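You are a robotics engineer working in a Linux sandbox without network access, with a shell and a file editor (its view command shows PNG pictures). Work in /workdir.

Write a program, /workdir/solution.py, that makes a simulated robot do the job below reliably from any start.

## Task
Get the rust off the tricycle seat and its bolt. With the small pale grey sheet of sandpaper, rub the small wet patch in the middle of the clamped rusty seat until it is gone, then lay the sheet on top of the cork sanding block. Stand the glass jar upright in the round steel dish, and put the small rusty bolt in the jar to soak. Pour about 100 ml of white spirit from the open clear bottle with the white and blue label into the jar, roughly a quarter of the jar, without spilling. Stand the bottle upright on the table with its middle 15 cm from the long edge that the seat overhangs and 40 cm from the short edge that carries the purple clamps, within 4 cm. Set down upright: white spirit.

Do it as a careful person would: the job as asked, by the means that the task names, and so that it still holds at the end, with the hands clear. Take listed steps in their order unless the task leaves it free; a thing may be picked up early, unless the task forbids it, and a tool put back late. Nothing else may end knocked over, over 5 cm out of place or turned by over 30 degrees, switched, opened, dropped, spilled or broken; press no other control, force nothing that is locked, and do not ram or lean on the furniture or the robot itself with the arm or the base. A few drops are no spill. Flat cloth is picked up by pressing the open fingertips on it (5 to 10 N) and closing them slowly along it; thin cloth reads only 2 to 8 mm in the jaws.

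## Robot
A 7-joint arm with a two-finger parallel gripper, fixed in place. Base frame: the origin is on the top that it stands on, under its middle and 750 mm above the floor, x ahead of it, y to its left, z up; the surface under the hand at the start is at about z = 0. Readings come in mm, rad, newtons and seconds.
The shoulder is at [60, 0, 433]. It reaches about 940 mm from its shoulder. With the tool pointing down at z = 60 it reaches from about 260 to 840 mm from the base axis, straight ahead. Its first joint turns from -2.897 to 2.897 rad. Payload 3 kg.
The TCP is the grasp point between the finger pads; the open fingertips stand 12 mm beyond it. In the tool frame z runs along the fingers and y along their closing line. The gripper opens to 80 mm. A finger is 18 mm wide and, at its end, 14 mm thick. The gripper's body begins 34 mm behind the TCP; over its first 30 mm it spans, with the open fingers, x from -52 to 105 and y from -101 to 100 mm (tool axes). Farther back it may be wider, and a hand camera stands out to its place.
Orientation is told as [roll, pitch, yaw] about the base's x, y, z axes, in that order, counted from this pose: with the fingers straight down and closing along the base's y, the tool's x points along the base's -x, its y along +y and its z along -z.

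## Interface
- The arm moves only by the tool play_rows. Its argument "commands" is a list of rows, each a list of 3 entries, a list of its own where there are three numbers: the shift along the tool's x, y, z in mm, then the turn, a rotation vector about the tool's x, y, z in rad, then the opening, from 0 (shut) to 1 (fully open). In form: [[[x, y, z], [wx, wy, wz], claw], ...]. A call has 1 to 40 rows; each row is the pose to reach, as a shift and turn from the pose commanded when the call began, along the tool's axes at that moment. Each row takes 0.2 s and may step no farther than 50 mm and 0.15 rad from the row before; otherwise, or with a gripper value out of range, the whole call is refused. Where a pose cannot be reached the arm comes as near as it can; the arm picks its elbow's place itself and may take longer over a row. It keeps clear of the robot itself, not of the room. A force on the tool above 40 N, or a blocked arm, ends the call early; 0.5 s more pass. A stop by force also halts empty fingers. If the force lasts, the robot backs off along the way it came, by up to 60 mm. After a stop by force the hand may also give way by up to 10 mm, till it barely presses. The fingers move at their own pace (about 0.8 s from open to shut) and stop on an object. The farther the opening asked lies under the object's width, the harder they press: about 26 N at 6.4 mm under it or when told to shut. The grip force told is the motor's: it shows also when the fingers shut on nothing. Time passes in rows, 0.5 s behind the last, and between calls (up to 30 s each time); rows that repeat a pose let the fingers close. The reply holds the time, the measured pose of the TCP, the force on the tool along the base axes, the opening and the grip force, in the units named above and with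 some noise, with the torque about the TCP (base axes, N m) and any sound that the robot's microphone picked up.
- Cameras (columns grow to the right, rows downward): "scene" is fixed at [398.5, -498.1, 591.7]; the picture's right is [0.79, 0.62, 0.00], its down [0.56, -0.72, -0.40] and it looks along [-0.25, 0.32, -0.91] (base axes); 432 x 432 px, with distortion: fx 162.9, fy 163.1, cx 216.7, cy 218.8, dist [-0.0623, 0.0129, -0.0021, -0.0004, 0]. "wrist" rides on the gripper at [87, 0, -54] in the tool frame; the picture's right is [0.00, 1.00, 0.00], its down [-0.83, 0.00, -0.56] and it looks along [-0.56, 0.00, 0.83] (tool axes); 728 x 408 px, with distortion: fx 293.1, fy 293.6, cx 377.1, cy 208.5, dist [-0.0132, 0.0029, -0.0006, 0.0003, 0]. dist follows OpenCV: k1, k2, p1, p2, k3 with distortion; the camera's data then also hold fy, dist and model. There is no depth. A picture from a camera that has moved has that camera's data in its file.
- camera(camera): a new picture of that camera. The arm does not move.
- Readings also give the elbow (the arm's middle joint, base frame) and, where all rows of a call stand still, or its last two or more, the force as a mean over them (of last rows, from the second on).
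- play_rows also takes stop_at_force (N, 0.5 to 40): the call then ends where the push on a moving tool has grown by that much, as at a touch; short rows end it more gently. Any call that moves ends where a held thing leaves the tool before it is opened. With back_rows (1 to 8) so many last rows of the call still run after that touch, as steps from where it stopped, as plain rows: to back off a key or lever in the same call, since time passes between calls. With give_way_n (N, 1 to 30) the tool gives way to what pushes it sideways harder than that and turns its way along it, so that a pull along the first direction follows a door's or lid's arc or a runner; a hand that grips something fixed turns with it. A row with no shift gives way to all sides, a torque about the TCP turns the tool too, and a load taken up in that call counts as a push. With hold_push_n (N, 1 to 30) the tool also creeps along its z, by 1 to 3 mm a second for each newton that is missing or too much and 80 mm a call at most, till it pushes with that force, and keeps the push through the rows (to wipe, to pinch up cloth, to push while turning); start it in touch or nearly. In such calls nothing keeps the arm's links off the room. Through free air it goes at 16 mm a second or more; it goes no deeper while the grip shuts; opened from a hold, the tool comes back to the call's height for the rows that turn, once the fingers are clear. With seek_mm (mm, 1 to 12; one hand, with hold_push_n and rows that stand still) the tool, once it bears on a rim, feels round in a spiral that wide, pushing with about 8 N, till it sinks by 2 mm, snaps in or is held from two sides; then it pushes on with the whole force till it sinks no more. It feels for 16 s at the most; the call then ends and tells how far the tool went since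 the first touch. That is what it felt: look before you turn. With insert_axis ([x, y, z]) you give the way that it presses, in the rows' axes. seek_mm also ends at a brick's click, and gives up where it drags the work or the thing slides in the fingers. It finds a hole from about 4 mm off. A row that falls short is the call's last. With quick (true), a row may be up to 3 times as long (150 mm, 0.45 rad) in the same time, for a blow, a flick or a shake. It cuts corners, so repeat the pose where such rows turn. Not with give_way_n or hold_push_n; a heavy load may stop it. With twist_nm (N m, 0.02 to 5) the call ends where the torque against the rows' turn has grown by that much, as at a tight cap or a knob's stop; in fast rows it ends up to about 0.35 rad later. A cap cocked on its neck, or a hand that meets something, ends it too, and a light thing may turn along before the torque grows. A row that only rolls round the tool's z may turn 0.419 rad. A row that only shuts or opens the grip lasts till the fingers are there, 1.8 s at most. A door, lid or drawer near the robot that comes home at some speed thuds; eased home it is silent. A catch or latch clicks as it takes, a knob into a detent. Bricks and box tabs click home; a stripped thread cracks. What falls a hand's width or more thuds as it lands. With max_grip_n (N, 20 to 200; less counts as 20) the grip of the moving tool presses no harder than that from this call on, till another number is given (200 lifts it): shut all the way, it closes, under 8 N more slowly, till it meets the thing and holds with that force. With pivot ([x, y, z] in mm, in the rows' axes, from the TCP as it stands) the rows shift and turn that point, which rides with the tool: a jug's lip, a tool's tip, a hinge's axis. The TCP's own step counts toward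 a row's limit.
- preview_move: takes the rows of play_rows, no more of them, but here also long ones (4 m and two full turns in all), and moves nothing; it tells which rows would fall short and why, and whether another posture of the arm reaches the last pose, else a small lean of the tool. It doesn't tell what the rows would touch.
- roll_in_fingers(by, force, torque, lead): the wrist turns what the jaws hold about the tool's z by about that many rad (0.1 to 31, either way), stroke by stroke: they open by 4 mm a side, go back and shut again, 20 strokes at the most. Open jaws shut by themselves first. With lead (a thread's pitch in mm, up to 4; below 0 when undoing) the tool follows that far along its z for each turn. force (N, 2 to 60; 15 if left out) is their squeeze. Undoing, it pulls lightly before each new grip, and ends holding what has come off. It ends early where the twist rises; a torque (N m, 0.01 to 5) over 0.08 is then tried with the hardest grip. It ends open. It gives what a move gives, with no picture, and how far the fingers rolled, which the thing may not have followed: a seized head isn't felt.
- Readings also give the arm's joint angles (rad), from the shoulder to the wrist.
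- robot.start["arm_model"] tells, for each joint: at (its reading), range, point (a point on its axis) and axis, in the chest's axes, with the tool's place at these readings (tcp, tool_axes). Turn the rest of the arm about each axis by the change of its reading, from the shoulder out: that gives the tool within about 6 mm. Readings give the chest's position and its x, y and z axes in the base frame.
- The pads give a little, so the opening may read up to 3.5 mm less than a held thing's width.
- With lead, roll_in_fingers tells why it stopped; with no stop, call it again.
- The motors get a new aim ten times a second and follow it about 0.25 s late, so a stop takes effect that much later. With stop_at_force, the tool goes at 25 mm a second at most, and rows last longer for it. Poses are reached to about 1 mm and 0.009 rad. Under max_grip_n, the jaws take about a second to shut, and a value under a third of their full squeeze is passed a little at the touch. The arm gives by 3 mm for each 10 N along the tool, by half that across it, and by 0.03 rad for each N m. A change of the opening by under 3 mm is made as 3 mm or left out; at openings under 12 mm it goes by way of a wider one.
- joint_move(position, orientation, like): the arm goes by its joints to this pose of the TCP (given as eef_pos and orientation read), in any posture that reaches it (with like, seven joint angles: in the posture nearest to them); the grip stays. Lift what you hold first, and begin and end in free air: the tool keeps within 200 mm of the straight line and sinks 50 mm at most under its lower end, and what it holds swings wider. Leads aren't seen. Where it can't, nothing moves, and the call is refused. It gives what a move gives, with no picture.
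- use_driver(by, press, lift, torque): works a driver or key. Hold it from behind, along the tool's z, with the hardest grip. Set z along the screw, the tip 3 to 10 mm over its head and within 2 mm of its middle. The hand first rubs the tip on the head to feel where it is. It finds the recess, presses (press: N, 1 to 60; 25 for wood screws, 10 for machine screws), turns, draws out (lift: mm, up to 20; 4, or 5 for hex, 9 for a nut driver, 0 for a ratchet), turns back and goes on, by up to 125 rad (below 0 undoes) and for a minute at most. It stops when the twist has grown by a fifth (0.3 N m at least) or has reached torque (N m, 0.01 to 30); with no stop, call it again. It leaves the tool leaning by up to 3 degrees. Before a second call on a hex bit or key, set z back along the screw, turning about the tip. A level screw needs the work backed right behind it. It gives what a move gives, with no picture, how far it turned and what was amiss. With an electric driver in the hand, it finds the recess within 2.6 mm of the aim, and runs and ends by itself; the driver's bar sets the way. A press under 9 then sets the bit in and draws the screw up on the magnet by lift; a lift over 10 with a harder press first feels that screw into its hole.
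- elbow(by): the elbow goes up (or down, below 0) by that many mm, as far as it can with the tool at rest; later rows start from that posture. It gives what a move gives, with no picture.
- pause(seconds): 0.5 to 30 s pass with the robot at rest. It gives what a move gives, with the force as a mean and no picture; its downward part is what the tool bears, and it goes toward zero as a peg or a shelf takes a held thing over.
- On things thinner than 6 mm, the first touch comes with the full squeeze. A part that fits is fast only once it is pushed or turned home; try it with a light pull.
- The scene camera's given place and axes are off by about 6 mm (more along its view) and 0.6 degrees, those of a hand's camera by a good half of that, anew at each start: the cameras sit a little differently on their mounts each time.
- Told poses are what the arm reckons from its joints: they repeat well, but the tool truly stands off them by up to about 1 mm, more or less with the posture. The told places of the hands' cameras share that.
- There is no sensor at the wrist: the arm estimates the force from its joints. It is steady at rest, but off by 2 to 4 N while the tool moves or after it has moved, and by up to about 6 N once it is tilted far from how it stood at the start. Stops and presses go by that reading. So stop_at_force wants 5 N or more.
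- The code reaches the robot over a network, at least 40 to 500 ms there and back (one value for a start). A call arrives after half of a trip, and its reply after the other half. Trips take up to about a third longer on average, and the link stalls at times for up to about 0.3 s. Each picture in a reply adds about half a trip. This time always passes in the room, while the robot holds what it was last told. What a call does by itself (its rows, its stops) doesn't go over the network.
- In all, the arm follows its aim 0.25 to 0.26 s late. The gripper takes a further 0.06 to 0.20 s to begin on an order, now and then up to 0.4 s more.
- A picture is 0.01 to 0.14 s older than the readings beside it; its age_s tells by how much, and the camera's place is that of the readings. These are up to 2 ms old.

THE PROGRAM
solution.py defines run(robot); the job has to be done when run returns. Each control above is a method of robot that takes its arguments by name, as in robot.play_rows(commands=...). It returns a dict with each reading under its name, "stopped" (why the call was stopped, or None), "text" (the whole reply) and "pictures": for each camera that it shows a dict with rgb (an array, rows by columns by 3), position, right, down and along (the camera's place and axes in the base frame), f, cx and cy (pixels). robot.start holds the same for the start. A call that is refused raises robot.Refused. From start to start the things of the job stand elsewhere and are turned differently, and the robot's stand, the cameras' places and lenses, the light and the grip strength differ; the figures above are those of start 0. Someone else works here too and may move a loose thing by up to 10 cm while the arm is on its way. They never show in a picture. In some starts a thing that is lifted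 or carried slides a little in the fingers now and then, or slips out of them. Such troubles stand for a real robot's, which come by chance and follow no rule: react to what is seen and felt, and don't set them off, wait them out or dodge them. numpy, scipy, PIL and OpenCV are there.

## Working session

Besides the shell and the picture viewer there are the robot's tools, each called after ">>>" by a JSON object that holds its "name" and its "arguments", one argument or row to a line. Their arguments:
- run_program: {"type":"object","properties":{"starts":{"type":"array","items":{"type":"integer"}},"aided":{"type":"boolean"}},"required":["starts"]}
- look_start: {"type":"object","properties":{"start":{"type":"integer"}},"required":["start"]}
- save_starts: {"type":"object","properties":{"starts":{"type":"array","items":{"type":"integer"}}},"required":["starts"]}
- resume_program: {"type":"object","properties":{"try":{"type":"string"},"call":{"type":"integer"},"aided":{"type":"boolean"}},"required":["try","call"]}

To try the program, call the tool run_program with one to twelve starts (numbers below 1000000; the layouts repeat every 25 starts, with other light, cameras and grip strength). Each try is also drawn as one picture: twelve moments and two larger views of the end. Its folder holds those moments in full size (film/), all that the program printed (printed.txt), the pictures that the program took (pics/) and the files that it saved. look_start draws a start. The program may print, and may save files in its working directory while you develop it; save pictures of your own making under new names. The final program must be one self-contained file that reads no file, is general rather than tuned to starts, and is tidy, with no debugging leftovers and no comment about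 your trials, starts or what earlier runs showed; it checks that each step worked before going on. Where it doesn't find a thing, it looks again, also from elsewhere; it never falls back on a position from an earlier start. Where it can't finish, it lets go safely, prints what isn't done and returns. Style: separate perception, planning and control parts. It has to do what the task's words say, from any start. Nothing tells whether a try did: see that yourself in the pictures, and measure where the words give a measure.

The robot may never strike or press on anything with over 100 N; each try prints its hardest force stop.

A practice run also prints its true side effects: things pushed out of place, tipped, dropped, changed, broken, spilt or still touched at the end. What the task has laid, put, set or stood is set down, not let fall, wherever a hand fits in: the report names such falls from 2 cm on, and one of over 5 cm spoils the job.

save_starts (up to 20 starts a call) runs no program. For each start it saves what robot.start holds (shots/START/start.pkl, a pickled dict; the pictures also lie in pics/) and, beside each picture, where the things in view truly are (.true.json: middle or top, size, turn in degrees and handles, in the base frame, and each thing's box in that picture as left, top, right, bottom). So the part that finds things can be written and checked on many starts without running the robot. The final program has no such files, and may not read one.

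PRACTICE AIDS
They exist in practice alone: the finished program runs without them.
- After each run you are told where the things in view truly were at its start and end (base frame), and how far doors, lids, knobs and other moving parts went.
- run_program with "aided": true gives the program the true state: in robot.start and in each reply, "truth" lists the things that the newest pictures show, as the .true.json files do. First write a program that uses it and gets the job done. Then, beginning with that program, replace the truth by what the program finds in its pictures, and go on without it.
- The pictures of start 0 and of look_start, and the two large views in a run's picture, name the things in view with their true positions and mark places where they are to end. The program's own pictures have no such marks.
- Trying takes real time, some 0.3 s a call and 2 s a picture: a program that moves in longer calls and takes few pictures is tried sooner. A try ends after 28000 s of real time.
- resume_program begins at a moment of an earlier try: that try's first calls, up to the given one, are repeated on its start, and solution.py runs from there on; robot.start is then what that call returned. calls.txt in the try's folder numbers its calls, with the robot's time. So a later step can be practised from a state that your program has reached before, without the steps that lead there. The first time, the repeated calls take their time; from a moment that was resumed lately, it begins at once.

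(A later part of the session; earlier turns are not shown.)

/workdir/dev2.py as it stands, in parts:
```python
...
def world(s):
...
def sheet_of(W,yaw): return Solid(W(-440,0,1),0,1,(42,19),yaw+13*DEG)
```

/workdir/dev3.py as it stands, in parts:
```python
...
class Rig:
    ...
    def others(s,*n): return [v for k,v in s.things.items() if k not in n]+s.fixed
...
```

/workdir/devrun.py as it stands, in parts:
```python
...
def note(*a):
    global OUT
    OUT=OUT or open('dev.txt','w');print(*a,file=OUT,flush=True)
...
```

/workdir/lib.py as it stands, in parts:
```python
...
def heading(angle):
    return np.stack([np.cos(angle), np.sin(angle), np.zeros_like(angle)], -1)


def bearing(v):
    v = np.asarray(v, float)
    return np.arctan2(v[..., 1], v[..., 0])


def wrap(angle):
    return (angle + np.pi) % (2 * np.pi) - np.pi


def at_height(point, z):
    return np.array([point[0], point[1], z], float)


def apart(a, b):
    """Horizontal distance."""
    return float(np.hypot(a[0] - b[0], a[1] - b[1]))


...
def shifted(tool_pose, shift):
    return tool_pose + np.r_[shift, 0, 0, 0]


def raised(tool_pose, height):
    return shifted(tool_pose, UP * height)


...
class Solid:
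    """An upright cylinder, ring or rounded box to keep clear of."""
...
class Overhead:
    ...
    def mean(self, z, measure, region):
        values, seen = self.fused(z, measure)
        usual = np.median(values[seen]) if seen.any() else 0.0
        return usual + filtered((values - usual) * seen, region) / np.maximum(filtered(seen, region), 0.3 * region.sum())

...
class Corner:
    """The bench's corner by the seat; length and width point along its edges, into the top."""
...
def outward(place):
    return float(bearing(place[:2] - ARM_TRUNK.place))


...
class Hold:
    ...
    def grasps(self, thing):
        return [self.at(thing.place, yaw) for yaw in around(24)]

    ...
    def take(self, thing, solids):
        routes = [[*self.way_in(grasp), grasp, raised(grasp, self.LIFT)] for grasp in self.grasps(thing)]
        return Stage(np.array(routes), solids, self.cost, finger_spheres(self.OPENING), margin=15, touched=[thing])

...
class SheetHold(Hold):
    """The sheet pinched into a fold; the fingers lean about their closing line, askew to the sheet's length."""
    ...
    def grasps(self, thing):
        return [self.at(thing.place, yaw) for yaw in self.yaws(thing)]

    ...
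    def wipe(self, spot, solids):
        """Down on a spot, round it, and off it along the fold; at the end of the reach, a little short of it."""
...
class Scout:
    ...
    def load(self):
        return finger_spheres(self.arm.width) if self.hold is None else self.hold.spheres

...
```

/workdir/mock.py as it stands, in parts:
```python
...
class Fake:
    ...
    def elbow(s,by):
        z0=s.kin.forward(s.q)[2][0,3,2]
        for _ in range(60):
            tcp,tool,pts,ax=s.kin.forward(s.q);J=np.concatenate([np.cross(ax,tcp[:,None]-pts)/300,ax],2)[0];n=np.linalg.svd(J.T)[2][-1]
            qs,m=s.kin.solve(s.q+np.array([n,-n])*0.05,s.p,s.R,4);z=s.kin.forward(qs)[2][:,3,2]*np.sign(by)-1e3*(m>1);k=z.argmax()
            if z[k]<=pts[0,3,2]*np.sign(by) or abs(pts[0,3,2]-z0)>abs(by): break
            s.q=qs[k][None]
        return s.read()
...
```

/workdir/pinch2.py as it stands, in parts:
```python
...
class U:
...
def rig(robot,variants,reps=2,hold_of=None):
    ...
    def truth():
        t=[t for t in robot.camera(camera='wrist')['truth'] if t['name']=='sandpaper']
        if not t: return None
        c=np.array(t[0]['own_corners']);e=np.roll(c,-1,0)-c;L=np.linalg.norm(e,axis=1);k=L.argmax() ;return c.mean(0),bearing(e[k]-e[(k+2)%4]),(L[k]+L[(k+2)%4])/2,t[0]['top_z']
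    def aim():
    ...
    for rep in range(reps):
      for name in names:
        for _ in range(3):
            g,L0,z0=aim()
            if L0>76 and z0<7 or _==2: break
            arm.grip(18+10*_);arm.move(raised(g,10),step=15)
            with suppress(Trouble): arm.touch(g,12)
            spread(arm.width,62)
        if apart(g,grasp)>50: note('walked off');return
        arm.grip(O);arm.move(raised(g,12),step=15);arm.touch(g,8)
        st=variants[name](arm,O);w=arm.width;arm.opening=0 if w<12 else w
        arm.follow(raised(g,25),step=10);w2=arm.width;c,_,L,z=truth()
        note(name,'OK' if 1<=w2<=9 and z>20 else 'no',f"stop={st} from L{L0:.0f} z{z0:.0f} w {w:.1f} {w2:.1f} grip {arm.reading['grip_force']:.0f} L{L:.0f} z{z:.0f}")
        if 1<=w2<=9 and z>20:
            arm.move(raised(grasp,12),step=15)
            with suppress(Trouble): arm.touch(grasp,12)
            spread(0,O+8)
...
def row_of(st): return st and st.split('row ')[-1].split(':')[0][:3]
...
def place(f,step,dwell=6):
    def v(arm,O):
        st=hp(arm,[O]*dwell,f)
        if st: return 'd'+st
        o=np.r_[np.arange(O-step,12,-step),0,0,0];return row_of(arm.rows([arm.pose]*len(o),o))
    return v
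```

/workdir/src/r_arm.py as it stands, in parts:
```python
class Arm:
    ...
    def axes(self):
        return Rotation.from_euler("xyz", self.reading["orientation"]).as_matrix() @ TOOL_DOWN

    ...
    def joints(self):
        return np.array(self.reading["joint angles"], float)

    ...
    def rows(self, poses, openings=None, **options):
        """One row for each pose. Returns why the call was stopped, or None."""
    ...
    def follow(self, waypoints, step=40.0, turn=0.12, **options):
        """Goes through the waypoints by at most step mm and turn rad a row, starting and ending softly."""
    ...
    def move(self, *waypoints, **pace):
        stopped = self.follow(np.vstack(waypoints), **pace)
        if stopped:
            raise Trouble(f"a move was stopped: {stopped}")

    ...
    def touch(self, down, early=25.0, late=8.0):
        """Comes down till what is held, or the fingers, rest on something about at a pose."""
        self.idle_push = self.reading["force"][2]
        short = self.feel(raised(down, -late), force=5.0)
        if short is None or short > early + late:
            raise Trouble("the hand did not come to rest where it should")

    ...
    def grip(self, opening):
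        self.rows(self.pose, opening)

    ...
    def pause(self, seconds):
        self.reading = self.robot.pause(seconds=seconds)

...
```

>>> {"name": "run_program", "arguments": {
  "starts": [225,229,237,232,238],
  "aided": true
}}

```text
start 225: the program ran to its end; ended at 162 s after 98 calls; force stops 11, the hardest at 40 N; side effects: none; picture: runs/061_start225/film.png
truly, at the start (base frame, mm): sandpaper middle [354.0, -184.0, 1.0], its own corners [[360.0, -138.0, 0.0], [315.0, -209.0, 0.0], [347.0, -229.0, 0.0], [392.0, -158.0, 0.0]], 100% lying open; sanding block middle [455.0, -281.0, 15.0], turned -117.0 degrees; glass jar middle [332.0, 158.0, 50.0], turned -11.0 degrees; steel parts dish middle [156.0, -243.0, 21.0], turned 32.0 degrees; white spirit bottle middle [367.0, -418.0, 122.0], turned 123.0 degrees; work table top [43.0, -495.0, 0.0], turned -135.0 degrees
truly, at the end (base frame, mm): sandpaper middle [325.0, -163.0, 1.0], its own corners [[333.0, -118.0, 0.0], [286.0, -187.0, 0.0], [317.0, -208.0, 0.0], [365.0, -139.0, 0.0]], 100% lying open; sanding block middle [455.0, -281.0, 15.0], turned -117.0 degrees; glass jar middle [332.0, 158.0, 50.0], turned -11.0 degrees; steel parts dish middle [156.0, -243.0, 21.0], turned 32.0 degrees; white spirit bottle middle [367.0, -418.0, 122.0], turned 123.0 degrees; work table top [43.0, -495.0, 0.0], turned -135.0 degrees; side bar clamp middle [609.0, -51.0, -112.0], turned -122.0 degrees; tricycle seat middle [632.0, -208.0, 8.0], turned -135.0 degrees; battery pack middle [64.0, -403.0, 28.0], turned -135.0 degrees; cordless drill middle [44.0, -423.0, 146.0], turned -135.0 degrees; battery pack middle [189.0, -539.0, 28.0], turned 43.0 degrees; work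 lamp middle [189.0, -539.0, 142.0], turned 43.0 degrees; corner bar clamp middle [729.0, -162.0, -112.0], turned -133.0 degrees; cordless drill gear slider middle [51.0, -416.0, 238.0], slid to 0.0 (shut 0.0, open 14.0); lamp head middle [194.0, -535.0, 218.0], turned to 0.0 degrees (shut -30.0, open 30.0); corner clamp jaw middle [752.0, -138.0, -72.0], slid to 45.6 (shut 0.0, open 195.0)
truly, parts that move: side clamp release lever turns from 0 (shut) to 12 (open) degrees: -0 at the start, -0 to -0 on the way, -0 at the end; side clamp jaw slides from 0 (shut) to 195 (open) mm: 45.6 at the start, 45.6 to 45.6 on the way, 45.6 at the end; lamp head turns from -30 (shut) to 30 (open) degrees: 0 at the start, 0 to 0 on the way, 0 at the end; cordless drill gear slider slides from 0 (shut) to 14 (open) mm: 0 at the start, 0 to 0 on the way, 0 at the end; corner clamp jaw slides from 0 (shut) to 195 (open) mm: 45.6 at the start, 45.6 to 45.6 on the way, 45.6 at the end

start 229: the program ran to its end; ended at 90 s after 70 calls; force stops 10, the hardest at 40 N; side effects: none; picture: runs/061_start229/film.png
truly, at the start (base frame, mm): sandpaper middle [219.0, 318.0, 1.0], its own corners [[173.0, 324.0, 0.0], [245.0, 280.0, 0.0], [265.0, 312.0, 0.0], [194.0, 357.0, 0.0]], 100% lying open; sanding block middle [505.0, 350.0, 15.0], turned -40.0 degrees; glass jar middle [59.0, 293.0, 50.0], turned 114.0 degrees; steel parts dish middle [249.0, -7.0, 21.0], turned -148.0 degrees; white spirit bottle middle [368.0, 373.0, 122.0], turned 39.0 degrees; work table top [530.0, 7.0, 0.0], turned -45.0 degrees; lamp head middle [570.0, 159.0, 218.0], turned to 0.0 degrees (shut -30.0, open 30.0); cordless drill gear slider middle [451.0, 16.0, 238.0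], slid to 0.0 (shut 0.0, open 14.0); lamp button middle [558.0, 172.0, 145.0], slid to -0.0 (shut 0.0, open 4.0); cordless drill middle [458.0, 9.0, 146.0], turned -45.0 degrees; work lamp middle [575.0, 154.0, 142.0], turned 133.0 degrees; grey primer can cap middle [702.0, 130.0, 186.0], turned -35.0 degrees; cordless drill wire brush middle [560.0, -93.0, 202.0], turned to 0.0 degrees (shut 0.0, open 360.0); red paint can cap middle [765.0, 72.0, 186.0], turned -60.0 degrees; battery pack middle [575.0, 154.0, 28.0], turned 133.0 degrees; grey primer spray can middle [702.0, 130.0, 90.0], turned -35.0 degrees
truly, at the end (base frame, mm): sandpaper middle [211.0, 292.0, 1.0], its own corners [[165.0, 294.0, 0.0], [240.0, 257.0, 0.0], [257.0, 291.0, 0.0], [181.0, 328.0, 0.0]], 100% lying open; sanding block middle [505.0, 350.0, 15.0], turned -40.0 degrees; glass jar middle [59.0, 293.0, 50.0], turned 114.0 degrees; steel parts dish middle [249.0, -7.0, 21.0], turned -148.0 degrees; rusty bolt middle [268.0, 339.0, 15.0], turned -3.0 degrees; white spirit bottle middle [368.0, 373.0, 122.0], turned 39.0 degrees; work table top [530.0, 7.0, 0.0], turned -45.0 degrees; side bar clamp middle [86.0, 574.0, -112.0], turned -32.0 degrees; tricycle seat middle [243.0, 597.0, 8.0], turned -45.0 degrees; side clamp release lever middle [53.0, 594.0, -40.0], turned to -0.0 degrees (shut 0.0, open 12.0); battery pack middle [438.0, 28.0, 28.0], turned -45.0 degrees; side clamp jaw middle [58.0, 592.0, -72.0], slid to 45.6 (shut 0.0, open 195.0); lamp button middle [558.0, 172.0, 145.0], slid to -0.0 (shut 0.0, open 4.0); cordless drill middle [458.0, 9.0, 146.0], turned -45.0 degrees; battery pack middle [575.0, 154.0, 28.0], turned 133.0 degrees; work lamp middle [575.0,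 154.0, 142.0], turned 133.0 degrees
truly, parts that move: lamp head turns from -30 (shut) to 30 (open) degrees: 0 at the start, 0 to 0 on the way, 0 at the end; cordless drill gear slider slides from 0 (shut) to 14 (open) mm: 0 at the start, 0 to 0 on the way, 0 at the end; lamp button slides from 0 (shut) to 4 (open) mm: -0 at the start, -0 to -0 on the way, -0 at the end; cordless drill wire brush turns from 0 (shut) to 360 (open) degrees: 0 at the start, 0 to 0 on the way, 0 at the end; side clamp release lever turns from 0 (shut) to 12 (open) degrees: -0 at the start, -0 to -0 on the way, -0 at the end; side clamp jaw slides from 0 (shut) to 195 (open) mm: 45.6 at the start, 45.6 to 45.6 on the way, 45.6 at the end; side clamp trigger turns from 0 (shut) to 17 (open) degrees: -0 at the start, -0 to -0 on the way, -0 at the end

start 237: the program ran to its end; ended at 159 s after 105 calls; force stops 13, the hardest at 40 N; side effects: none; picture: runs/061_start237/film.png
truly, at the start (base frame, mm): sandpaper middle [380.0, 70.0, 1.0], its own corners [[352.0, 107.0, 0.0], [371.0, 25.0, 0.0], [408.0, 33.0, 0.0], [389.0, 115.0, 0.0]], 100% lying open; sanding block middle [470.0, 56.0, 15.0], turned 13.0 degrees; glass jar middle [107.0, 275.0, 50.0], turned -153.0 degrees; steel parts dish middle [168.0, -203.0, 21.0], turned -82.0 degrees; rusty bolt middle [262.0, 29.0, 15.0], turned -63.0 degrees; white spirit bottle middle [498.0, -163.0, 122.0], turned -175.0 degrees; work table top [380.0, -370.0, 0.0], turned -90.0 degrees; side bar clamp middle [467.0, 345.0, -112.0], turned -77.0 degrees; tricycle seat middle [594.0, 250.0, 8.0], turned -90.0 degrees
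truly, at the end (base frame, mm): sandpaper middle [332.0, 56.0, 1.0], its own corners [[307.0, 93.0, 0.0], [321.0, 12.0, 0.0], [359.0, 19.0, 0.0], [344.0, 99.0, 0.0]], 100% lying open; sanding block middle [470.0, 56.0, 15.0], turned 13.0 degrees; glass jar middle [107.0, 275.0, 50.0], turned -153.0 degrees; steel parts dish middle [168.0, -203.0, 21.0], turned -82.0 degrees; rusty bolt middle [262.0, 29.0, 15.0], turned -63.0 degrees; white spirit bottle middle [498.0, -163.0, 122.0], turned -175.0 degrees; work table top [380.0, -370.0, 0.0], turned -90.0 degrees; side bar clamp middle [467.0, 345.0, -112.0], turned -77.0 degrees; tricycle seat middle [594.0, 250.0, 8.0], turned -90.0 degrees; battery pack middle [330.0, -290.0, 28.0], turned -90.0 degrees; side clamp jaw middle [459.0, 377.0, -72.0], slid to 45.6 (shut 0.0, open 195.0); cordless drill middle [330.0, -318.0, 146.0], turned -90.0 degrees; battery pack middle [515.0, -298.0, 28.0], turned 88.0 degrees; work lamp middle [515.0, -298.0, 142.0], turned 88.0 degrees; cordless drill gear slider middle [330.0, -308.0, 238.0], slid to 0.0 (shut 0.0, open 14.0); lamp head middle [515.0, -291.0, 218.0], turned to 0.0 degrees (shut -30.0, open 30.0)
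truly, parts that move: side clamp release lever turns from 0 (shut) to 12 (open) degrees: -0 at the start, -0 to -0 on the way, -0 at the end; side clamp jaw slides from 0 (shut) to 195 (open) mm: 45.6 at the start, 45.6 to 45.6 on the way, 45.6 at the end; lamp button slides from 0 (shut) to 4 (open) mm: -0 at the start, -0 to -0 on the way, -0 at the end; lamp head turns from -30 (shut) to 30 (open) degrees: 0 at the start, 0 to 0 on the way, 0 at the end; cordless drill gear slider slides from 0 (shut) to 14 (open) mm: 0 at the start, 0 to 0 on the way, 0 at the end; corner clamp jaw slides from 0 (shut) to 195 (open) mm: 45.6 at the start, 45.6 to 45.6 on the way, 45.6 at the end

start 232: the program ran to its end; ended at 135 s after 98 calls; force stops 11, the hardest at 40 N; side effects: none; picture: runs/061_start232/film.png
truly, at the start (base frame, mm): sandpaper middle [361.0, 177.0, 1.0], its own corners [[315.0, 183.0, 0.0], [386.0, 139.0, 0.0], [406.0, 171.0, 0.0], [335.0, 215.0, 0.0]], 100% lying open; sanding block middle [619.0, 237.0, 15.0], turned 46.0 degrees; glass jar middle [180.0, 319.0, 50.0], turned -161.0 degrees; steel parts dish middle [298.0, -68.0, 21.0], turned -33.0 degrees; white spirit bottle middle [573.0, 106.0, 122.0], turned -45.0 degrees; cordless drill gear slider middle [593.0, -126.0, 238.0], slid to 0.0 (shut 0.0, open 14.0); lamp head middle [712.0, 17.0, 218.0], turned to 0.0 degrees (shut -30.0, open 30.0); cordless drill middle [599.0, -132.0, 146.0], turned -45.0 degrees; lamp button middle [700.0, 30.0, 145.0], slid to -0.0 (shut 0.0, open 4.0); work lamp middle [716.0, 12.0, 142.0], turned 133.0 degrees; cordless drill wire brush middle [702.0, -235.0, 202.0], turned to 0.0 degrees (shut 0.0, open 360.0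); grey primer can cap middle [844.0, -12.0, 186.0], turned -35.0 degrees; battery pack middle [580.0, -113.0, 28.0], turned -45.0 degrees; battery pack middle [716.0, 12.0, 28.0], turned 133.0 degrees; wing nut middle [733.0, -90.0, 28.0], turned -45.0 degrees; red paint can cap middle [907.0, -69.0, 186.0], turned -60.0 degrees
truly, at the end (base frame, mm): sandpaper middle [340.0, 160.0, 1.0], its own corners [[293.0, 161.0, 0.0], [369.0, 124.0, 0.0], [386.0, 158.0, 0.0], [310.0, 195.0, 0.0]], 100% lying open; sanding block middle [619.0, 237.0, 15.0], turned 46.0 degrees; glass jar middle [180.0, 319.0, 50.0], turned -161.0 degrees; rusty bolt middle [266.0, 149.0, 15.0], turned 42.0 degrees; white spirit bottle middle [573.0, 106.0, 122.0], turned -45.0 degrees; side bar clamp middle [228.0, 433.0, -112.0], turned -32.0 degrees; tricycle seat middle [385.0, 455.0, 8.0], turned -45.0 degrees; side clamp release lever middle [194.0, 453.0, -40.0], turned to -0.0 degrees (shut 0.0, open 12.0); side clamp jaw middle [199.0, 450.0, -72.0], slid to 45.6 (shut 0.0, open 195.0); battery pack middle [580.0, -113.0, 28.0], turned -45.0 degrees; cordless drill middle [599.0, -132.0, 146.0], turned -45.0 degrees; battery pack middle [716.0, 12.0, 28.0], turned 133.0 degrees; side clamp trigger middle [154.0, 479.0, -93.0], turned to -0.0 degrees (shut 0.0, open 17.0); work lamp middle [716.0, 12.0, 142.0], turned 133.0 degrees; corner bar clamp middle [339.0, 552.0, -112.0], turned -43.0 degrees; lamp head middle [712.0, 17.0, 218.0], turned to 0.0 degrees (shut -30.0, open 30.0)
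truly, parts that move: cordless drill gear slider slides from 0 (shut) to 14 (open) mm: 0 at the start, 0 to 0 on the way, 0 at the end; lamp head turns from -30 (shut) to 30 (open) degrees: 0 at the start, 0 to 0 on the way, 0 at the end; lamp button slides from 0 (shut) to 4 (open) mm: -0 at the start, -0 to -0 on the way, -0 at the end; cordless drill wire brush turns from 0 (shut) to 360 (open) degrees: 0 at the start, 0 to 0 on the way, 0 at the end; side clamp release lever turns from 0 (shut) to 12 (open) degrees: -0 at the start, -0 to -0 on the way, -0 at the end; side clamp jaw slides from 0 (shut) to 195 (open) mm: 45.6 at the start, 45.6 to 45.6 on the way, 45.6 at the end; side clamp trigger turns from 0 (shut) to 17 (open) degrees: -0 at the start, -0 to -0 on the way, -0 at the end

start 238: the program ran to its end; ended at 558 s after 268 calls; force stops 0; side effects: none; picture: runs/061_start238/film.png
truly, at the start (base frame, mm): sandpaper middle [460.0, -78.0, 1.0], its own corners [[466.0, -32.0, 0.0], [421.0, -103.0, 0.0], [454.0, -123.0, 0.0], [498.0, -52.0, 0.0]], 100% lying open; sanding block middle [602.0, -249.0, 15.0], turned -41.0 degrees; glass jar middle [444.0, 168.0, 50.0], turned -22.0 degrees; steel parts dish middle [268.0, 73.0, 21.0], turned 49.0 degrees; rusty bolt middle [407.0, 60.0, 15.0], turned -103.0 degrees; white spirit bottle middle [499.0, -361.0, 122.0], turned 122.0 degrees
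truly, at the end (base frame, mm): sandpaper middle [452.0, -89.0, 6.0], its own corners [[455.0, -50.0, 13.0], [418.0, -107.0, 13.0], [449.0, -128.0, 12.0], [487.0, -71.0, 12.0]], 94% lying open; sanding block middle [602.0, -249.0, 15.0], turned -41.0 degrees; glass jar middle [444.0, 168.0, 50.0], turned -22.0 degrees; steel parts dish middle [268.0, 73.0, 21.0], turned 49.0 degrees; white spirit bottle middle [499.0, -361.0, 122.0], turned 122.0 degrees; tricycle seat middle [738.0, -102.0, 8.0], turned -135.0 degrees; side bar clamp middle [715.0, 55.0, -112.0], turned -122.0 degrees; side clamp release lever middle [736.0, 88.0, -40.0], turned to -0.0 degrees (shut 0.0, open 12.0); side clamp jaw middle [733.0, 84.0, -72.0], slid to 45.6 (shut 0.0, open 195.0); battery pack middle [170.0, -297.0, 28.0], turned -135.0 degrees; corner bar clamp middle [835.0, -56.0, -112.0], turned -133.0 degrees; battery pack middle [295.0, -433.0, 28.0], turned 43.0 degrees; cordless drill middle [150.0, -316.0, 146.0], turned -135.0 degrees; work lamp middle [295.0, -433.0, 142.0], turned 43.0 degrees; side clamp trigger middle [762.0, 129.0, -93.0], turned to -0.0 degrees (shut 0.0, open 17.0); lamp head middle [300.0, -429.0, 218.0], turned to 0.0 degrees (shut -30.0, open 30.0)
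truly, parts that move: side clamp release lever turns from 0 (shut) to 12 (open) degrees: -0 at the start, -0 to -0 on the way, -0 at the end; side clamp jaw slides from 0 (shut) to 195 (open) mm: 45.6 at the start, 45.6 to 45.6 on the way, 45.6 at the end; lamp head turns from -30 (shut) to 30 (open) degrees: 0 at the start, 0 to 0 on the way, 0 at the end; side clamp trigger turns from 0 (shut) to 17 (open) degrees: -0 at the start, -0 to -0 on the way, -0 at the end; corner clamp release lever turns from 0 (shut) to 12 (open) degrees: -0 at the start, -0 to -0 on the way, -0 at the end; corner clamp jaw slides from 0 (shut) to 195 (open) mm: 45.6 at the start, 45.6 to 45.6 on the way, 45.6 at the end
```

```bash
cd /workdir; for s in 225 229 237 232 238; do echo == $s; cut -c1-130 runs/061_start$s/dev.txt; done
```

```text
== 225
lean 0.0 skew 0.0 r 398.9636574927596 [-0.5  0.3  0.   2.8  0.3 -0.  -0.3]
Dpos5.5/4.5 no stop=d6 from L84 z1 w 49.9 49.9 grip 0 L84 z1
E5/9+2 no stop=5 from L84 z1 w 49.9 49.9 grip 0 L84 z1
F7/4.5 no stop=7 from L84 z1 w 49.9 49.9 grip 0 L84 z1
A4.5/4.5 no stop=4 from L84 z1 w 49.9 49.9 grip 0 L84 z1
B5.5/9 no stop=4 from L84 z1 w 49.9 49.9 grip 0 L84 z1
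C5.5/shut no stop=4 from L84 z1 w 49.9 49.9 grip 0 L83 z1
Dpos5.5/4.5 no stop=d4 from L83 z1 w 49.9 49.9 grip 0 L84 z1
E5/9+2 no stop=6 from L84 z1 w 49.9 49.9 grip 0 L84 z1
F7/4.5 no stop=3 from L84 z1 w 49.9 49.9 grip 0 L84 z1
A4.5/4.5 no stop=None from L84 z1 w 0.0 0.0 grip 20 L84 z4
B5.5/9 no stop=4 from L84 z4 w 50.6 50.6 grip 0 L84 z4
C5.5/shut no stop=4 from L84 z4 w 49.8 49.6 grip 0 L84 z4
== 229
lean 0.0 skew -25.0 r 386.1152677633974 [ 1.   0.3  0.   2.8 -0.4  0.   0.8]
B5.5/9 no stop=5 from L84 z1 w 50.2 50.2 grip 0 L84 z1
C5.5/shut no stop=4 from L84 z1 w 50.2 50.2 grip 0 L84 z1
Dpos5.5/4.5 no stop=d4 from L84 z1 w 50.2 50.2 grip 0 L84 z1
E5/9+2 no stop=4 from L84 z1 w 50.2 50.2 grip 0 L84 z1
F7/4.5 no stop=3 from L84 z1 w 50.2 50.2 grip 0 L84 z1
A4.5/4.5 no stop=3 from L84 z1 w 50.2 50.2 grip 0 L84 z1
B5.5/9 no stop=4 from L84 z1 w 50.2 50.2 grip 0 L84 z1
C5.5/shut no stop=4 from L84 z1 w 50.2 50.2 grip 0 L84 z1
Traceback (most recent call last):
  File "/workdir/pinch2.py", line 35, in rig
    arm.grip(O);arm.move(raised(g,12),step=15);arm.touch(g,8)
                                               ~~~~~~~~~^^^^^
  File "/workdir/lib.py", line 1789, in touch
    short = self.feel(raised(down, -late), force=5.0)
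  File "/workdir/lib.py", line 1779, in feel
    if not self.follow(tool_pose, step, stop_at_force=force):
           ~~~~~~~~~~~^^^^^^^^^^^^^^^^^^^^^^^^^^^^^^^^^^^^^^
  File "/workdir/lib.py", line 1749, in follow
    raise FellShort("the arm fell short")
lib.FellShort: the arm fell short

== 237
lean 0.0 skew 0.0 r 386.393581727233 [ 0.2  0.3  0.1  2.9  0.3 -0.1 -0.2]
Dpos5.5/4.5 no stop=d4 from L84 z1 w 49.9 49.9 grip 0 L83 z1
E5/9+2 no stop=4 from L83 z1 w 49.9 49.9 grip 0 L84 z1
F7/4.5 no stop=4 from L84 z1 w 49.9 49.9 grip 0 L84 z1
A4.5/4.5 no stop=4 from L84 z1 w 49.9 49.9 grip 0 L84 z1
B5.5/9 no stop=4 from L84 z1 w 49.9 49.9 grip 0 L84 z1
C5.5/shut no stop=4 from L84 z1 w 49.9 49.9 grip 0 L84 z1
Dpos5.5/4.5 no stop=d4 from L84 z1 w 49.9 49.9 grip 0 L84 z1
E5/9+2 no stop=4 from L84 z1 w 49.9 49.9 grip 0 L84 z1
F7/4.5 no stop=3 from L84 z1 w 49.9 49.9 grip 0 L84 z1
A4.5/4.5 no stop=11 from L84 z1 w 25.7 25.7 grip 0 L83 z7
B5.5/9 no stop=7 from L82 z5 w 40.0 40.0 grip 0 L82 z5
C5.5/shut no stop=6 from L82 z5 w 50.2 50.2 grip 0 L82 z5
== 232
lean 0.0 skew 0.0 r 402.05720985949256 [ 0.5  0.3  0.   2.8 -0.1 -0.  -0.4]
E5/9+2 no stop=4 from L84 z1 w 50.0 50.0 grip 0 L84 z1
F7/4.5 no stop=5 from L84 z1 w 50.0 50.0 grip 0 L84 z1
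A4.5/4.5 no stop=None from L84 z1 w 0.0 0.0 grip 29 L84 z1
B5.5/9 no stop=4 from L84 z1 w 50.0 50.0 grip 0 L84 z1
C5.5/shut no stop=5 from L84 z1 w 50.0 50.0 grip 0 L84 z1
Dpos5.5/4.5 no stop=d3 from L84 z1 w 50.0 50.0 grip 0 L84 z1
E5/9+2 no stop=4 from L84 z1 w 50.0 50.0 grip 0 L84 z1
F7/4.5 no stop=3 from L84 z1 w 50.0 50.0 grip 0 L84 z1
A4.5/4.5 no stop=5 from L84 z1 w 50.0 50.0 grip 0 L84 z1
B5.5/9 no stop=4 from L84 z1 w 50.0 50.0 grip 0 L84 z1
C5.5/shut no stop=5 from L84 z1 w 50.0 50.0 grip 0 L84 z1
Dpos5.5/4.5 no stop=d4 from L84 z1 w 50.0 50.0 grip 0 L85 z1
== 238
lean 0.0 skew 0.0 r 466.56617965729146 [-0.   0.4 -0.1  2.6  0.3  0.1  0.1]
E5/9+2 OK stop=None from L84 z1 w 2.2 2.2 grip 33 L38 z44
F7/4.5 OK stop=None from L79 z10 w 2.2 2.2 grip 33 L37 z42
A4.5/4.5 OK stop=None from L73 z14 w 2.2 2.2 grip 33 L38 z43
B5.5/9 OK stop=None from L71 z15 w 2.2 2.2 grip 34 L38 z43
C5.5/shut OK stop=None from L71 z15 w 2.2 2.2 grip 33 L38 z44
Dpos5.5/4.5 OK stop=None from L71 z15 w 2.2 2.2 grip 33 L38 z43
E5/9+2 OK stop=None from L70 z16 w 2.2 2.2 grip 33 L38 z43
F7/4.5 OK stop=None from L69 z17 w 2.2 2.2 grip 33 L38 z42
A4.5/4.5 OK stop=None from L66 z18 w 2.2 2.2 grip 33 L38 z43
B5.5/9 OK stop=None from L68 z17 w 2.2 2.2 grip 33 L38 z42
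C5.5/shut OK stop=None from L68 z17 w 2.6 2.6 grip 4 L38 z42
Dpos5.5/4.5 OK stop=None from L68 z16 w 2.2 2.2 grip 33 L38 z43
```

```bash
cd /workdir
python - <<'EOF'
import pickle,numpy as np
np.set_printoptions(precision=2,suppress=True)
s=pickle.load(open('shots/0/start.pkl','rb'))
for j in s['arm_model']['joints'] if 'joints' in s['arm_model'] else []: print(j)
if 'joints' not in s['arm_model']: print(s['arm_model'])
EOF
cat > pinch3.py <<'EOF'
"""Aided rig: does a push on the sheet stay steady?"""
from pinch2 import *
def rig3(robot,variants,reps=1):
  try:
    job=Job(robot);sc=job.scene;arm=job.arm;W,yaw,th,fx=world(S)
    sc.things=dict(th,sheet=replace(sheet_of(W,yaw),place=W(-440,0,0)))
    sc.seat=Solid(W(-622,240,16),85,16);sc.clutter=U(fx);sc.corner=Corner(W(-720,270,0),heading(yaw),heading(yaw-np.pi/2));sc.middle=W(-440,0,0)
    holds=SheetHold.all();others=sc.obstacles
    way,(top,near,grasp,lifted)=job.scout.go([[h.take(sc.things['sheet'],others('sheet')),h.wipe(W(-619,239,16),others('sheet','seat')),h.lay(sc.things['block'],others('sheet','block'))] for h in holds])
    base=holds[way];O=base.OPENING;arm.grip(O);out=heading(outward(grasp));sign=np.sign(heading(grasp[3])@out)
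    note('lean',base.lean/DEG,'skew',base.skew/DEG,'r',apart(grasp,[0,0]),arm.joints,'yaw.out',heading(grasp[3])@out)
    def truth():
        t=[t for t in robot.camera(camera='wrist')['truth'] if t['name']=='sandpaper']
        c=np.array(t[0]['own_corners']);e=np.roll(c,-1,0)-c;L=np.linalg.norm(e,axis=1);k=L.argmax() ;return c.mean(0),bearing(e[k]-e[(k+2)%4]),(L[k]+L[(k+2)%4])/2,t[0]['top_z']
    names=list(variants);k=(S//25*5+S)%len(names);names=names[k:]+names[:k];c,yaw,L0,z0=truth()
    for rep in range(reps):
      for name in names:
        lean,v=variants[name];hold=SheetHold(lean*DEG*sign,base.skew)
        g=min(hold.grasps(Solid(at_height(c,0),0,1,yaw=yaw)),key=lambda g:abs(wrap(g[3]-grasp[3])));g[3]=grasp[3]+wrap(g[3]-grasp[3])
        if apart(c,grasp)>70: note('walked off');return
        try:
            arm.move(raised(g,12),step=15);arm.idle_push=arm.reading['force'][2];st=v(arm,O,g,out);r=arm.reading;dz=arm.place[2]-g[2];q=arm.joints
            arm.opening=arm.width;arm.move(raised(g,45),step=15);arm.grip(O)
        except Trouble as e: note(name,e);arm.follow(raised(arm.pose,40),step=15);continue
        c1,yaw,L,z=truth();note(f"{name:14} stop={st} F {r['force'][2]} mean {r.get('mean force')} dz {dz:.1f} walk {(c1-c)@out:.0f} L{L0:.0f}->{L:.0f} q {q[[2,4,5]]}");c,L0=c1,L
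  except Exception: note(traceback.format_exc())
def dwell(f=6,tilt=0,drift=0,n=10,**k):
    def v(arm,O,g,out):
        arm.touch(g,8);axis=-UP*np.cos(tilt*DEG)+out*np.sin(tilt*DEG)
        return row_of(arm.rows([shifted(arm.pose,out*drift*(i+1)) for i in range(n)],O,hold_push_n=float(np.clip(arm.idle_push+f,1,12)),insert_axis=(arm.axes.T@axis).tolist(),**k))
    return v
def slow(depth,inward=0,n=8):
    def v(arm,O,g,out):
        arm.touch(g,8)
        return row_of(arm.rows([shifted(arm.pose,(-UP*depth-out*inward)*min((i+1)/n,1)) for i in range(n+5)],O))
    return v
def swivel(by,inner):
    def v(arm,O,g,out):
        arm.reading=arm.robot.elbow(by=-by);r=inner(arm,O,g,out);keep=arm.reading;arm.follow(raised(arm.pose,12),step=10);arm.robot.elbow(by=150);arm.reading=dict(arm.robot.pause(0.5),force=keep['force'],**{'mean force':keep.get('mean force')});arm.reading['text']='';note('   q was',np.array(keep['joint angles']));return r
    return v
EOF
cat > solution.py <<'EOF'
import sys;sys.path.insert(0,"/workdir")
from pinch3 import *
def run(robot):
    rig3(robot,{'plain':(0,dwell()),'axis in':(0,dwell(tilt=-35)),'axis out':(0,dwell(tilt=35)),'drift in':(0,dwell(drift=-0.8)),'drift out':(0,dwell(drift=0.8)),
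      'lean out15':(15,dwell()),'lean in15':(-15,dwell()),'lean out30':(30,dwell()),'lean in30':(-30,dwell()),'slow2':(0,slow(2.2)),'slow2 in':(0,slow(2.2,3)),'slow2 out':(0,slow(2.2,-3)),
      'push3':(0,dwell(3)),'swivel':(0,swivel(60,dwell()))})
EOF
```

```text
{'at': [-1.14232, -0.18186, -0.00384, 2.3637, -0.00105, 0.95993, -1.14581], 'range': [[-2.86234, 2.86234], [-1.72788, 1.72788], [-2.86234, 2.86234], [0.10472, 3.03687], [-2.86234, 2.86234], [-0.57596, 3.12414], [-3.64774, 2.07694]], 'point': [[60.0, 0.0, 0.0], [60.0, 0.0, 0.0], [36.3, 52.0, 310.8], [69.7, -22.0, 325.7], [218.9, -351.6, 173.0], [218.9, -351.6, 173.0], [255.2, -431.8, 66.0]], 'axis': [[0.0, 0.0, 1.0], [0.9096, 0.4155, 0.0], [-0.0751, 0.1645, 0.9835], [0.9111, 0.4121, 0.0007], [0.3379, -0.7461, -0.5737], [0.9109, 0.4127, -0.0002], [-0.0002, 0.0, -1.0]], 'slides': [False, False, False, False, False, False, False], 'tcp': [255.2, -431.8, -34.0], 'tool_axes': [[-1.0, -0.0004, 0.0002], [-0.0004, 1.0, 0.0], [-0.0002, 0.0, -1.0]]}
```

>>> {"name": "run_program", "arguments": {
  "starts": [250,262,257],
  "aided": true
}}

```text
start 250: the program ran to its end; ended at 83 s after 49 calls; force stops 0; side effects: none; picture: runs/062_start250/film.png
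truly, at the start (base frame, mm): sandpaper middle [354.0, -184.0, 1.0], its own corners [[360.0, -138.0, 0.0], [315.0, -209.0, 0.0], [347.0, -230.0, 0.0], [392.0, -158.0, 0.0]], 100% lying open; sanding block middle [455.0, -281.0, 15.0], turned -117.0 degrees; glass jar middle [332.0, 158.0, 50.0], turned -11.0 degrees; steel parts dish middle [156.0, -243.0, 21.0], turned 32.0 degrees; white spirit bottle middle [367.0, -418.0, 122.0], turned 123.0 degrees; work table top [42.0, -495.0, 0.0], turned -135.0 degrees; lamp head middle [194.0, -535.0, 218.0], turned to 0.0 degrees (shut -30.0, open 30.0); cordless drill gear slider middle [51.0, -416.0, 238.0], slid to 0.0 (shut 0.0, open 14.0); work lamp middle [189.0, -540.0, 142.0], turned 43.0 degrees; cordless drill middle [44.0, -423.0, 146.0], turned -135.0 degrees
truly, at the end (base frame, mm): sandpaper middle [352.0, -182.0, 1.0], its own corners [[358.0, -136.0, 0.0], [314.0, -208.0, 0.0], [347.0, -228.0, 0.0], [390.0, -156.0, 0.0]], 100% lying open; sanding block middle [457.0, -280.0, 15.0], turned -117.0 degrees; steel parts dish middle [156.0, -243.0, 21.0], turned 32.0 degrees; white spirit bottle middle [367.0, -418.0, 122.0], turned 123.0 degrees; work table top [42.0, -495.0, 0.0], turned -135.0 degrees; side bar clamp middle [609.0, -51.0, -112.0], turned -122.0 degrees; tricycle seat middle [632.0, -208.0, 8.0], turned -135.0 degrees; side clamp jaw middle [627.0, -23.0, -72.0], slid to 45.6 (shut 0.0, open 195.0); battery pack middle [64.0, -403.0, 28.0], turned -135.0 degrees; corner bar clamp middle [729.0, -162.0, -112.0], turned -133.0 degrees; battery pack middle [189.0, -540.0, 28.0], turned 43.0 degrees; work lamp middle [189.0, -540.0, 142.0], turned 43.0 degrees; cordless drill middle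 [44.0, -423.0, 146.0], turned -135.0 degrees; corner clamp jaw middle [752.0, -138.0, -72.0], slid to 45.6 (shut 0.0, open 195.0); lamp head middle [194.0, -535.0, 218.0], turned to 0.0 degrees (shut -30.0, open 30.0); cordless drill gear slider middle [51.0, -416.0, 238.0], slid to 0.0 (shut 0.0, open 14.0)
truly, parts that move: lamp head turns from -30 (shut) to 30 (open) degrees: 0 at the start, 0 to 0 on the way, 0 at the end; cordless drill gear slider slides from 0 (shut) to 14 (open) mm: 0 at the start, 0 to 0 on the way, 0 at the end; side clamp release lever turns from 0 (shut) to 12 (open) degrees: -0 at the start, -0 to -0 on the way, -0 at the end; side clamp jaw slides from 0 (shut) to 195 (open) mm: 45.6 at the start, 45.6 to 45.6 on the way, 45.6 at the end; corner clamp jaw slides from 0 (shut) to 195 (open) mm: 45.6 at the start, 45.6 to 45.6 on the way, 45.6 at the end

start 262: the program ran to its end; ended at 21 s after 12 calls; force stops 1, the hardest at 40 N; side effects: none; picture: runs/062_start262/film.png
truly, at the start (base frame, mm): sandpaper middle [380.0, 70.0, 1.0], its own corners [[352.0, 107.0, 0.0], [371.0, 25.0, 0.0], [408.0, 33.0, 0.0], [389.0, 115.0, 0.0]], 100% lying open; sanding block middle [470.0, 56.0, 15.0], turned 13.0 degrees; glass jar middle [107.0, 275.0, 50.0], turned -153.0 degrees; steel parts dish middle [168.0, -203.0, 21.0], turned -82.0 degrees; white spirit bottle middle [498.0, -163.0, 122.0], turned -175.0 degrees; work table top [380.0, -370.0, 0.0], turned -90.0 degrees; tricycle seat middle [594.0, 250.0, 8.0], turned -90.0 degrees; side bar clamp middle [467.0, 345.0, -112.0], turned -77.0 degrees; corner bar clamp middle [630.0, 351.0, -112.0], turned -88.0 degrees; side clamp release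 lever middle [458.0, 383.0, -40.0], turned to -0.0 degrees (shut 0.0, open 12.0); corner clamp release lever middle [629.0, 389.0, -40.0], turned to -0.0 degrees (shut 0.0, open 12.0)
truly, at the end (base frame, mm): sandpaper middle [379.0, 71.0, 1.0], its own corners [[351.0, 107.0, 0.0], [370.0, 26.0, 0.0], [407.0, 34.0, 0.0], [388.0, 116.0, 0.0]], 100% lying open; sanding block middle [470.0, 56.0, 15.0], turned 13.0 degrees; glass jar middle [107.0, 275.0, 50.0], turned -153.0 degrees; steel parts dish middle [168.0, -203.0, 21.0], turned -82.0 degrees; white spirit bottle middle [498.0, -163.0, 122.0], turned -175.0 degrees; tricycle seat middle [594.0, 250.0, 8.0], turned -90.0 degrees; side bar clamp middle [467.0, 345.0, -112.0], turned -77.0 degrees; side clamp release lever middle [458.0, 383.0, -40.0], turned to -0.0 degrees (shut 0.0, open 12.0); side clamp jaw middle [459.0, 377.0, -72.0], slid to 45.6 (shut 0.0, open 195.0); battery pack middle [330.0, -290.0, 28.0], turned -90.0 degrees; corner bar clamp middle [630.0, 351.0, -112.0], turned -88.0 degrees; side clamp trigger middle [447.0, 430.0, -93.0], turned to -0.0 degrees (shut 0.0, open 17.0); battery pack middle [515.0, -298.0, 28.0], turned 88.0 degrees; work lamp middle [515.0, -298.0, 142.0], turned 88.0 degrees; cordless drill middle [330.0, -318.0, 146.0], turned -90.0 degrees; corner clamp release lever middle [629.0, 389.0, -40.0], turned to -0.0 degrees (shut 0.0, open 12.0)
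truly, parts that move: side clamp release lever turns from 0 (shut) to 12 (open) degrees: -0 at the start, -0 to -0 on the way, -0 at the end; corner clamp release lever turns from 0 (shut) to 12 (open) degrees: -0 at the start, -0 to -0 on the way, -0 at the end; side clamp jaw slides from 0 (shut) to 195 (open) mm: 45.6 at the start, 45.6 to 45.6 on the way, 45.6 at the end; lamp head turns from -30 (shut) to 30 (open) degrees: 0 at the start, 0 to 0 on the way, 0 at the end; side clamp trigger turns from 0 (shut) to 17 (open) degrees: -0 at the start, -0 to -0 on the way, -0 at the end

start 257: the program ran to its end; ended at 24 s after 9 calls; force stops 0; side effects: none; picture: runs/062_start257/film.png
truly, at the start (base frame, mm): sandpaper middle [361.0, 177.0, 1.0], its own corners [[315.0, 183.0, 0.0], [386.0, 139.0, 0.0], [406.0, 171.0, 0.0], [335.0, 215.0, 0.0]], 100% lying open; sanding block middle [619.0, 237.0, 15.0], turned 46.0 degrees; glass jar middle [180.0, 319.0, 50.0], turned -161.0 degrees; steel parts dish middle [298.0, -68.0, 21.0], turned -33.0 degrees; white spirit bottle middle [573.0, 106.0, 122.0], turned -45.0 degrees; work table top [672.0, -134.0, 0.0], turned -45.0 degrees; cordless drill gear slider middle [593.0, -126.0, 238.0], slid to 0.0 (shut 0.0, open 14.0); cordless drill middle [599.0, -132.0, 146.0], turned -45.0 degrees; lamp head middle [712.0, 17.0, 218.0], turned to 0.0 degrees (shut -30.0, open 30.0); cordless drill wire brush middle [702.0, -235.0, 202.0], turned to 0.0 degrees (shut 0.0, open 360.0); lamp button middle [700.0, 30.0, 145.0], slid to -0.0 (shut 0.0, open 4.0)
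truly, at the end (base frame, mm): sandpaper middle [354.0, 177.0, 1.0], its own corners [[309.0, 184.0, 0.0], [379.0, 139.0, 0.0], [400.0, 171.0, 0.0], [329.0, 216.0, 0.0]], 100% lying open; sanding block middle [619.0, 237.0, 15.0], turned 46.0 degrees; glass jar middle [180.0, 319.0, 50.0], turned -161.0 degrees; rusty bolt middle [266.0, 149.0, 15.0], turned 42.0 degrees; white spirit bottle middle [573.0, 106.0, 122.0], turned -45.0 degrees; work table top [672.0, -134.0, 0.0], turned -45.0 degrees; tricycle seat middle [385.0, 455.0, 8.0], turned -45.0 degrees; side bar clamp middle [228.0, 433.0, -112.0], turned -32.0 degrees; side clamp release lever middle [194.0, 453.0, -40.0], turned to -0.0 degrees (shut 0.0, open 12.0); side clamp jaw middle [199.0, 450.0, -72.0], slid to 45.6 (shut 0.0, open 195.0); battery pack middle [580.0, -113.0, 28.0], turned -45.0 degrees; side clamp trigger middle [154.0, 479.0, -93.0], turned to -0.0 degrees (shut 0.0, open 17.0); corner bar clamp middle [339.0, 552.0, -112.0], turned -43.0 degrees; battery pack middle [716.0, 12.0, 28.0], turned 133.0 degrees; work lamp middle [716.0, 12.0, 142.0], turned 133.0 degrees; cordless drill middle [599.0, -132.0, 146.0], turned -45.0 degrees
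truly, parts that move: cordless drill gear slider slides from 0 (shut) to 14 (open) mm: 0 at the start, 0 to 0 on the way, 0 at the end; lamp head turns from -30 (shut) to 30 (open) degrees: 0 at the start, 0 to 0 on the way, 0 at the end; cordless drill wire brush turns from 0 (shut) to 360 (open) degrees: 0 at the start, 0 to 0 on the way, 0 at the end; lamp button slides from 0 (shut) to 4 (open) mm: -0 at the start, -0 to -0 on the way, -0 at the end; side clamp release lever turns from 0 (shut) to 12 (open) degrees: -0 at the start, -0 to -0 on the way, -0 at the end; side clamp jaw slides from 0 (shut) to 195 (open) mm: 45.6 at the start, 45.6 to 45.6 on the way, 45.6 at the end; side clamp trigger turns from 0 (shut) to 17 (open) degrees: -0 at the start, -0 to -0 on the way, -0 at the end
```

```bash
cd /workdir; for s in 250 262 257; do echo == $s; cut -c1-130 runs/062_start$s/dev.txt; done
```

```text
== 250
lean 0.0 skew 0.0 r 398.9636574927596 [ 1.4 -0.6 -2.3  2.7 -1.5  0.4 -2.1] yaw.out -0.999999751345381
lean in15      stop=None F 0.3 mean [-1.33, -0.3, 7.6] dz 1.7 walk -0 L84->84 q [-2.5 -1.3  0.7]
lean out30     stop=None F 5.5 mean [1.34, -0.07, 7.68] dz 1.5 walk -1 L84->84 q [-2.4 -2.9  0.8]
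lean in30 the hand did not come to rest where it should
slow2          stop=None F 6.8 mean [-0.19, 0.54, 8.3] dz 1.6 walk 0 L84->84 q [-2.4 -1.9  0.6]
slow2 in       stop=None F 6.6 mean [2.68, 0.23, 6.63] dz 1.7 walk -3 L84->84 q [-2.4 -1.9  0.6]
slow2 out      stop=None F 7.3 mean [-1.3, 1.01, 7.35] dz 1.7 walk 2 L84->84 q [-2.4 -1.9  0.7]
push3          stop=None F 4.2 mean [0.51, 0.4, 4.17] dz 1.6 walk 0 L84->84 q [-2.4 -1.9  0.7]
Traceback (most recent call last):
  File "/workdir/pinch3.py", line 22, in rig3
    arm.move(raised(g,12),step=15);arm.idle_push=arm.reading['force'][2];st=v(arm,O,g,out);r=arm.reading;dz=arm.place[2]-g[2];q=ar
                                                                            ~^^^^^^^^^^^^^
  File "/workdir/pinch3.py", line 39, in v
    arm.reading=arm.robot.elbow(by=-by);r=inner(arm,O,g,out);keep=arm.reading;arm.follow(raised(arm.pose,12),step=10);arm.robot.el
                                                                                                                                  
TypeError: Robot.__getattr__.<locals>.call() takes 0 positional arguments but 1 was given

== 262
lean 0.0 skew 0.0 r 386.393581727233 [ 0.2  0.3  0.   2.9 -0.  -0.1 -0. ] yaw.out 0.999933471436368
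drift out      stop=3 F 1.0 mean None dz 2.9 walk -1 L84->84 q [-0.  -0.  -0.3]
lean out15 the arm fell short
Traceback (most recent call last):
  File "/workdir/pinch3.py", line 22, in rig3
    arm.move(raised(g,12),step=15);arm.idle_push=arm.reading['force'][2];st=v(arm,O,g,out);r=arm.reading;dz=arm.place[2]-g[2];q=ar
                                                                            ~^^^^^^^^^^^^^
  File "/workdir/pinch3.py", line 29, in v
    arm.touch(g,8);axis=-UP*np.cos(tilt*DEG)+out*np.sin(tilt*DEG)
    ~~~~~~~~~^^^^^
  File "/workdir/lib.py", line 1789, in touch
    short = self.feel(raised(down, -late), force=5.0)
  File "/workdir/lib.py", line 1779, in feel
    if not self.follow(tool_pose, step, stop_at_force=force):
           ~~~~~~~~~~~^^^^^^^^^^^^^^^^^^^^^^^^^^^^^^^^^^^^^^
  File "/workdir/lib.py", line 1749, in follow
    raise FellShort("the arm fell short")
lib.FellShort: the arm fell short

During handling of the above exception, another exception occurred:

Traceback (most recent call last):
  File "/workdir/pinch3.py", line 24, in rig3
    except Trouble as e: note(name,e);arm.follow(raised(arm.pose,40),step=15);continue
                                      ~~~~~~~~~~^^^^^^^^^^^^^^^^^^^^^^^^^^^^^
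  File "/workdir/lib.py", line 1749, in follow
    raise FellShort("the arm fell short")
lib.FellShort: the arm fell short

== 257
lean 0.0 skew 0.0 r 402.05720985949256 [ 0.7  0.3 -0.   2.8  0.4  0.  -0.8] yaw.out 0.886665864964455
Traceback (most recent call last):
  File "/workdir/pinch3.py", line 22, in rig3
    arm.move(raised(g,12),step=15);arm.idle_push=arm.reading['force'][2];st=v(arm,O,g,out);r=arm.reading;dz=arm.place[2]-g[2];q=ar
                                                                            ~^^^^^^^^^^^^^
  File "/workdir/pinch3.py", line 39, in v
    arm.reading=arm.robot.elbow(by=-by);r=inner(arm,O,g,out);keep=arm.reading;arm.follow(raised(arm.pose,12),step=10);arm.robot.el
                                                                                                                                  
TypeError: Robot.__getattr__.<locals>.call() takes 0 positional arguments but 1 was given
```

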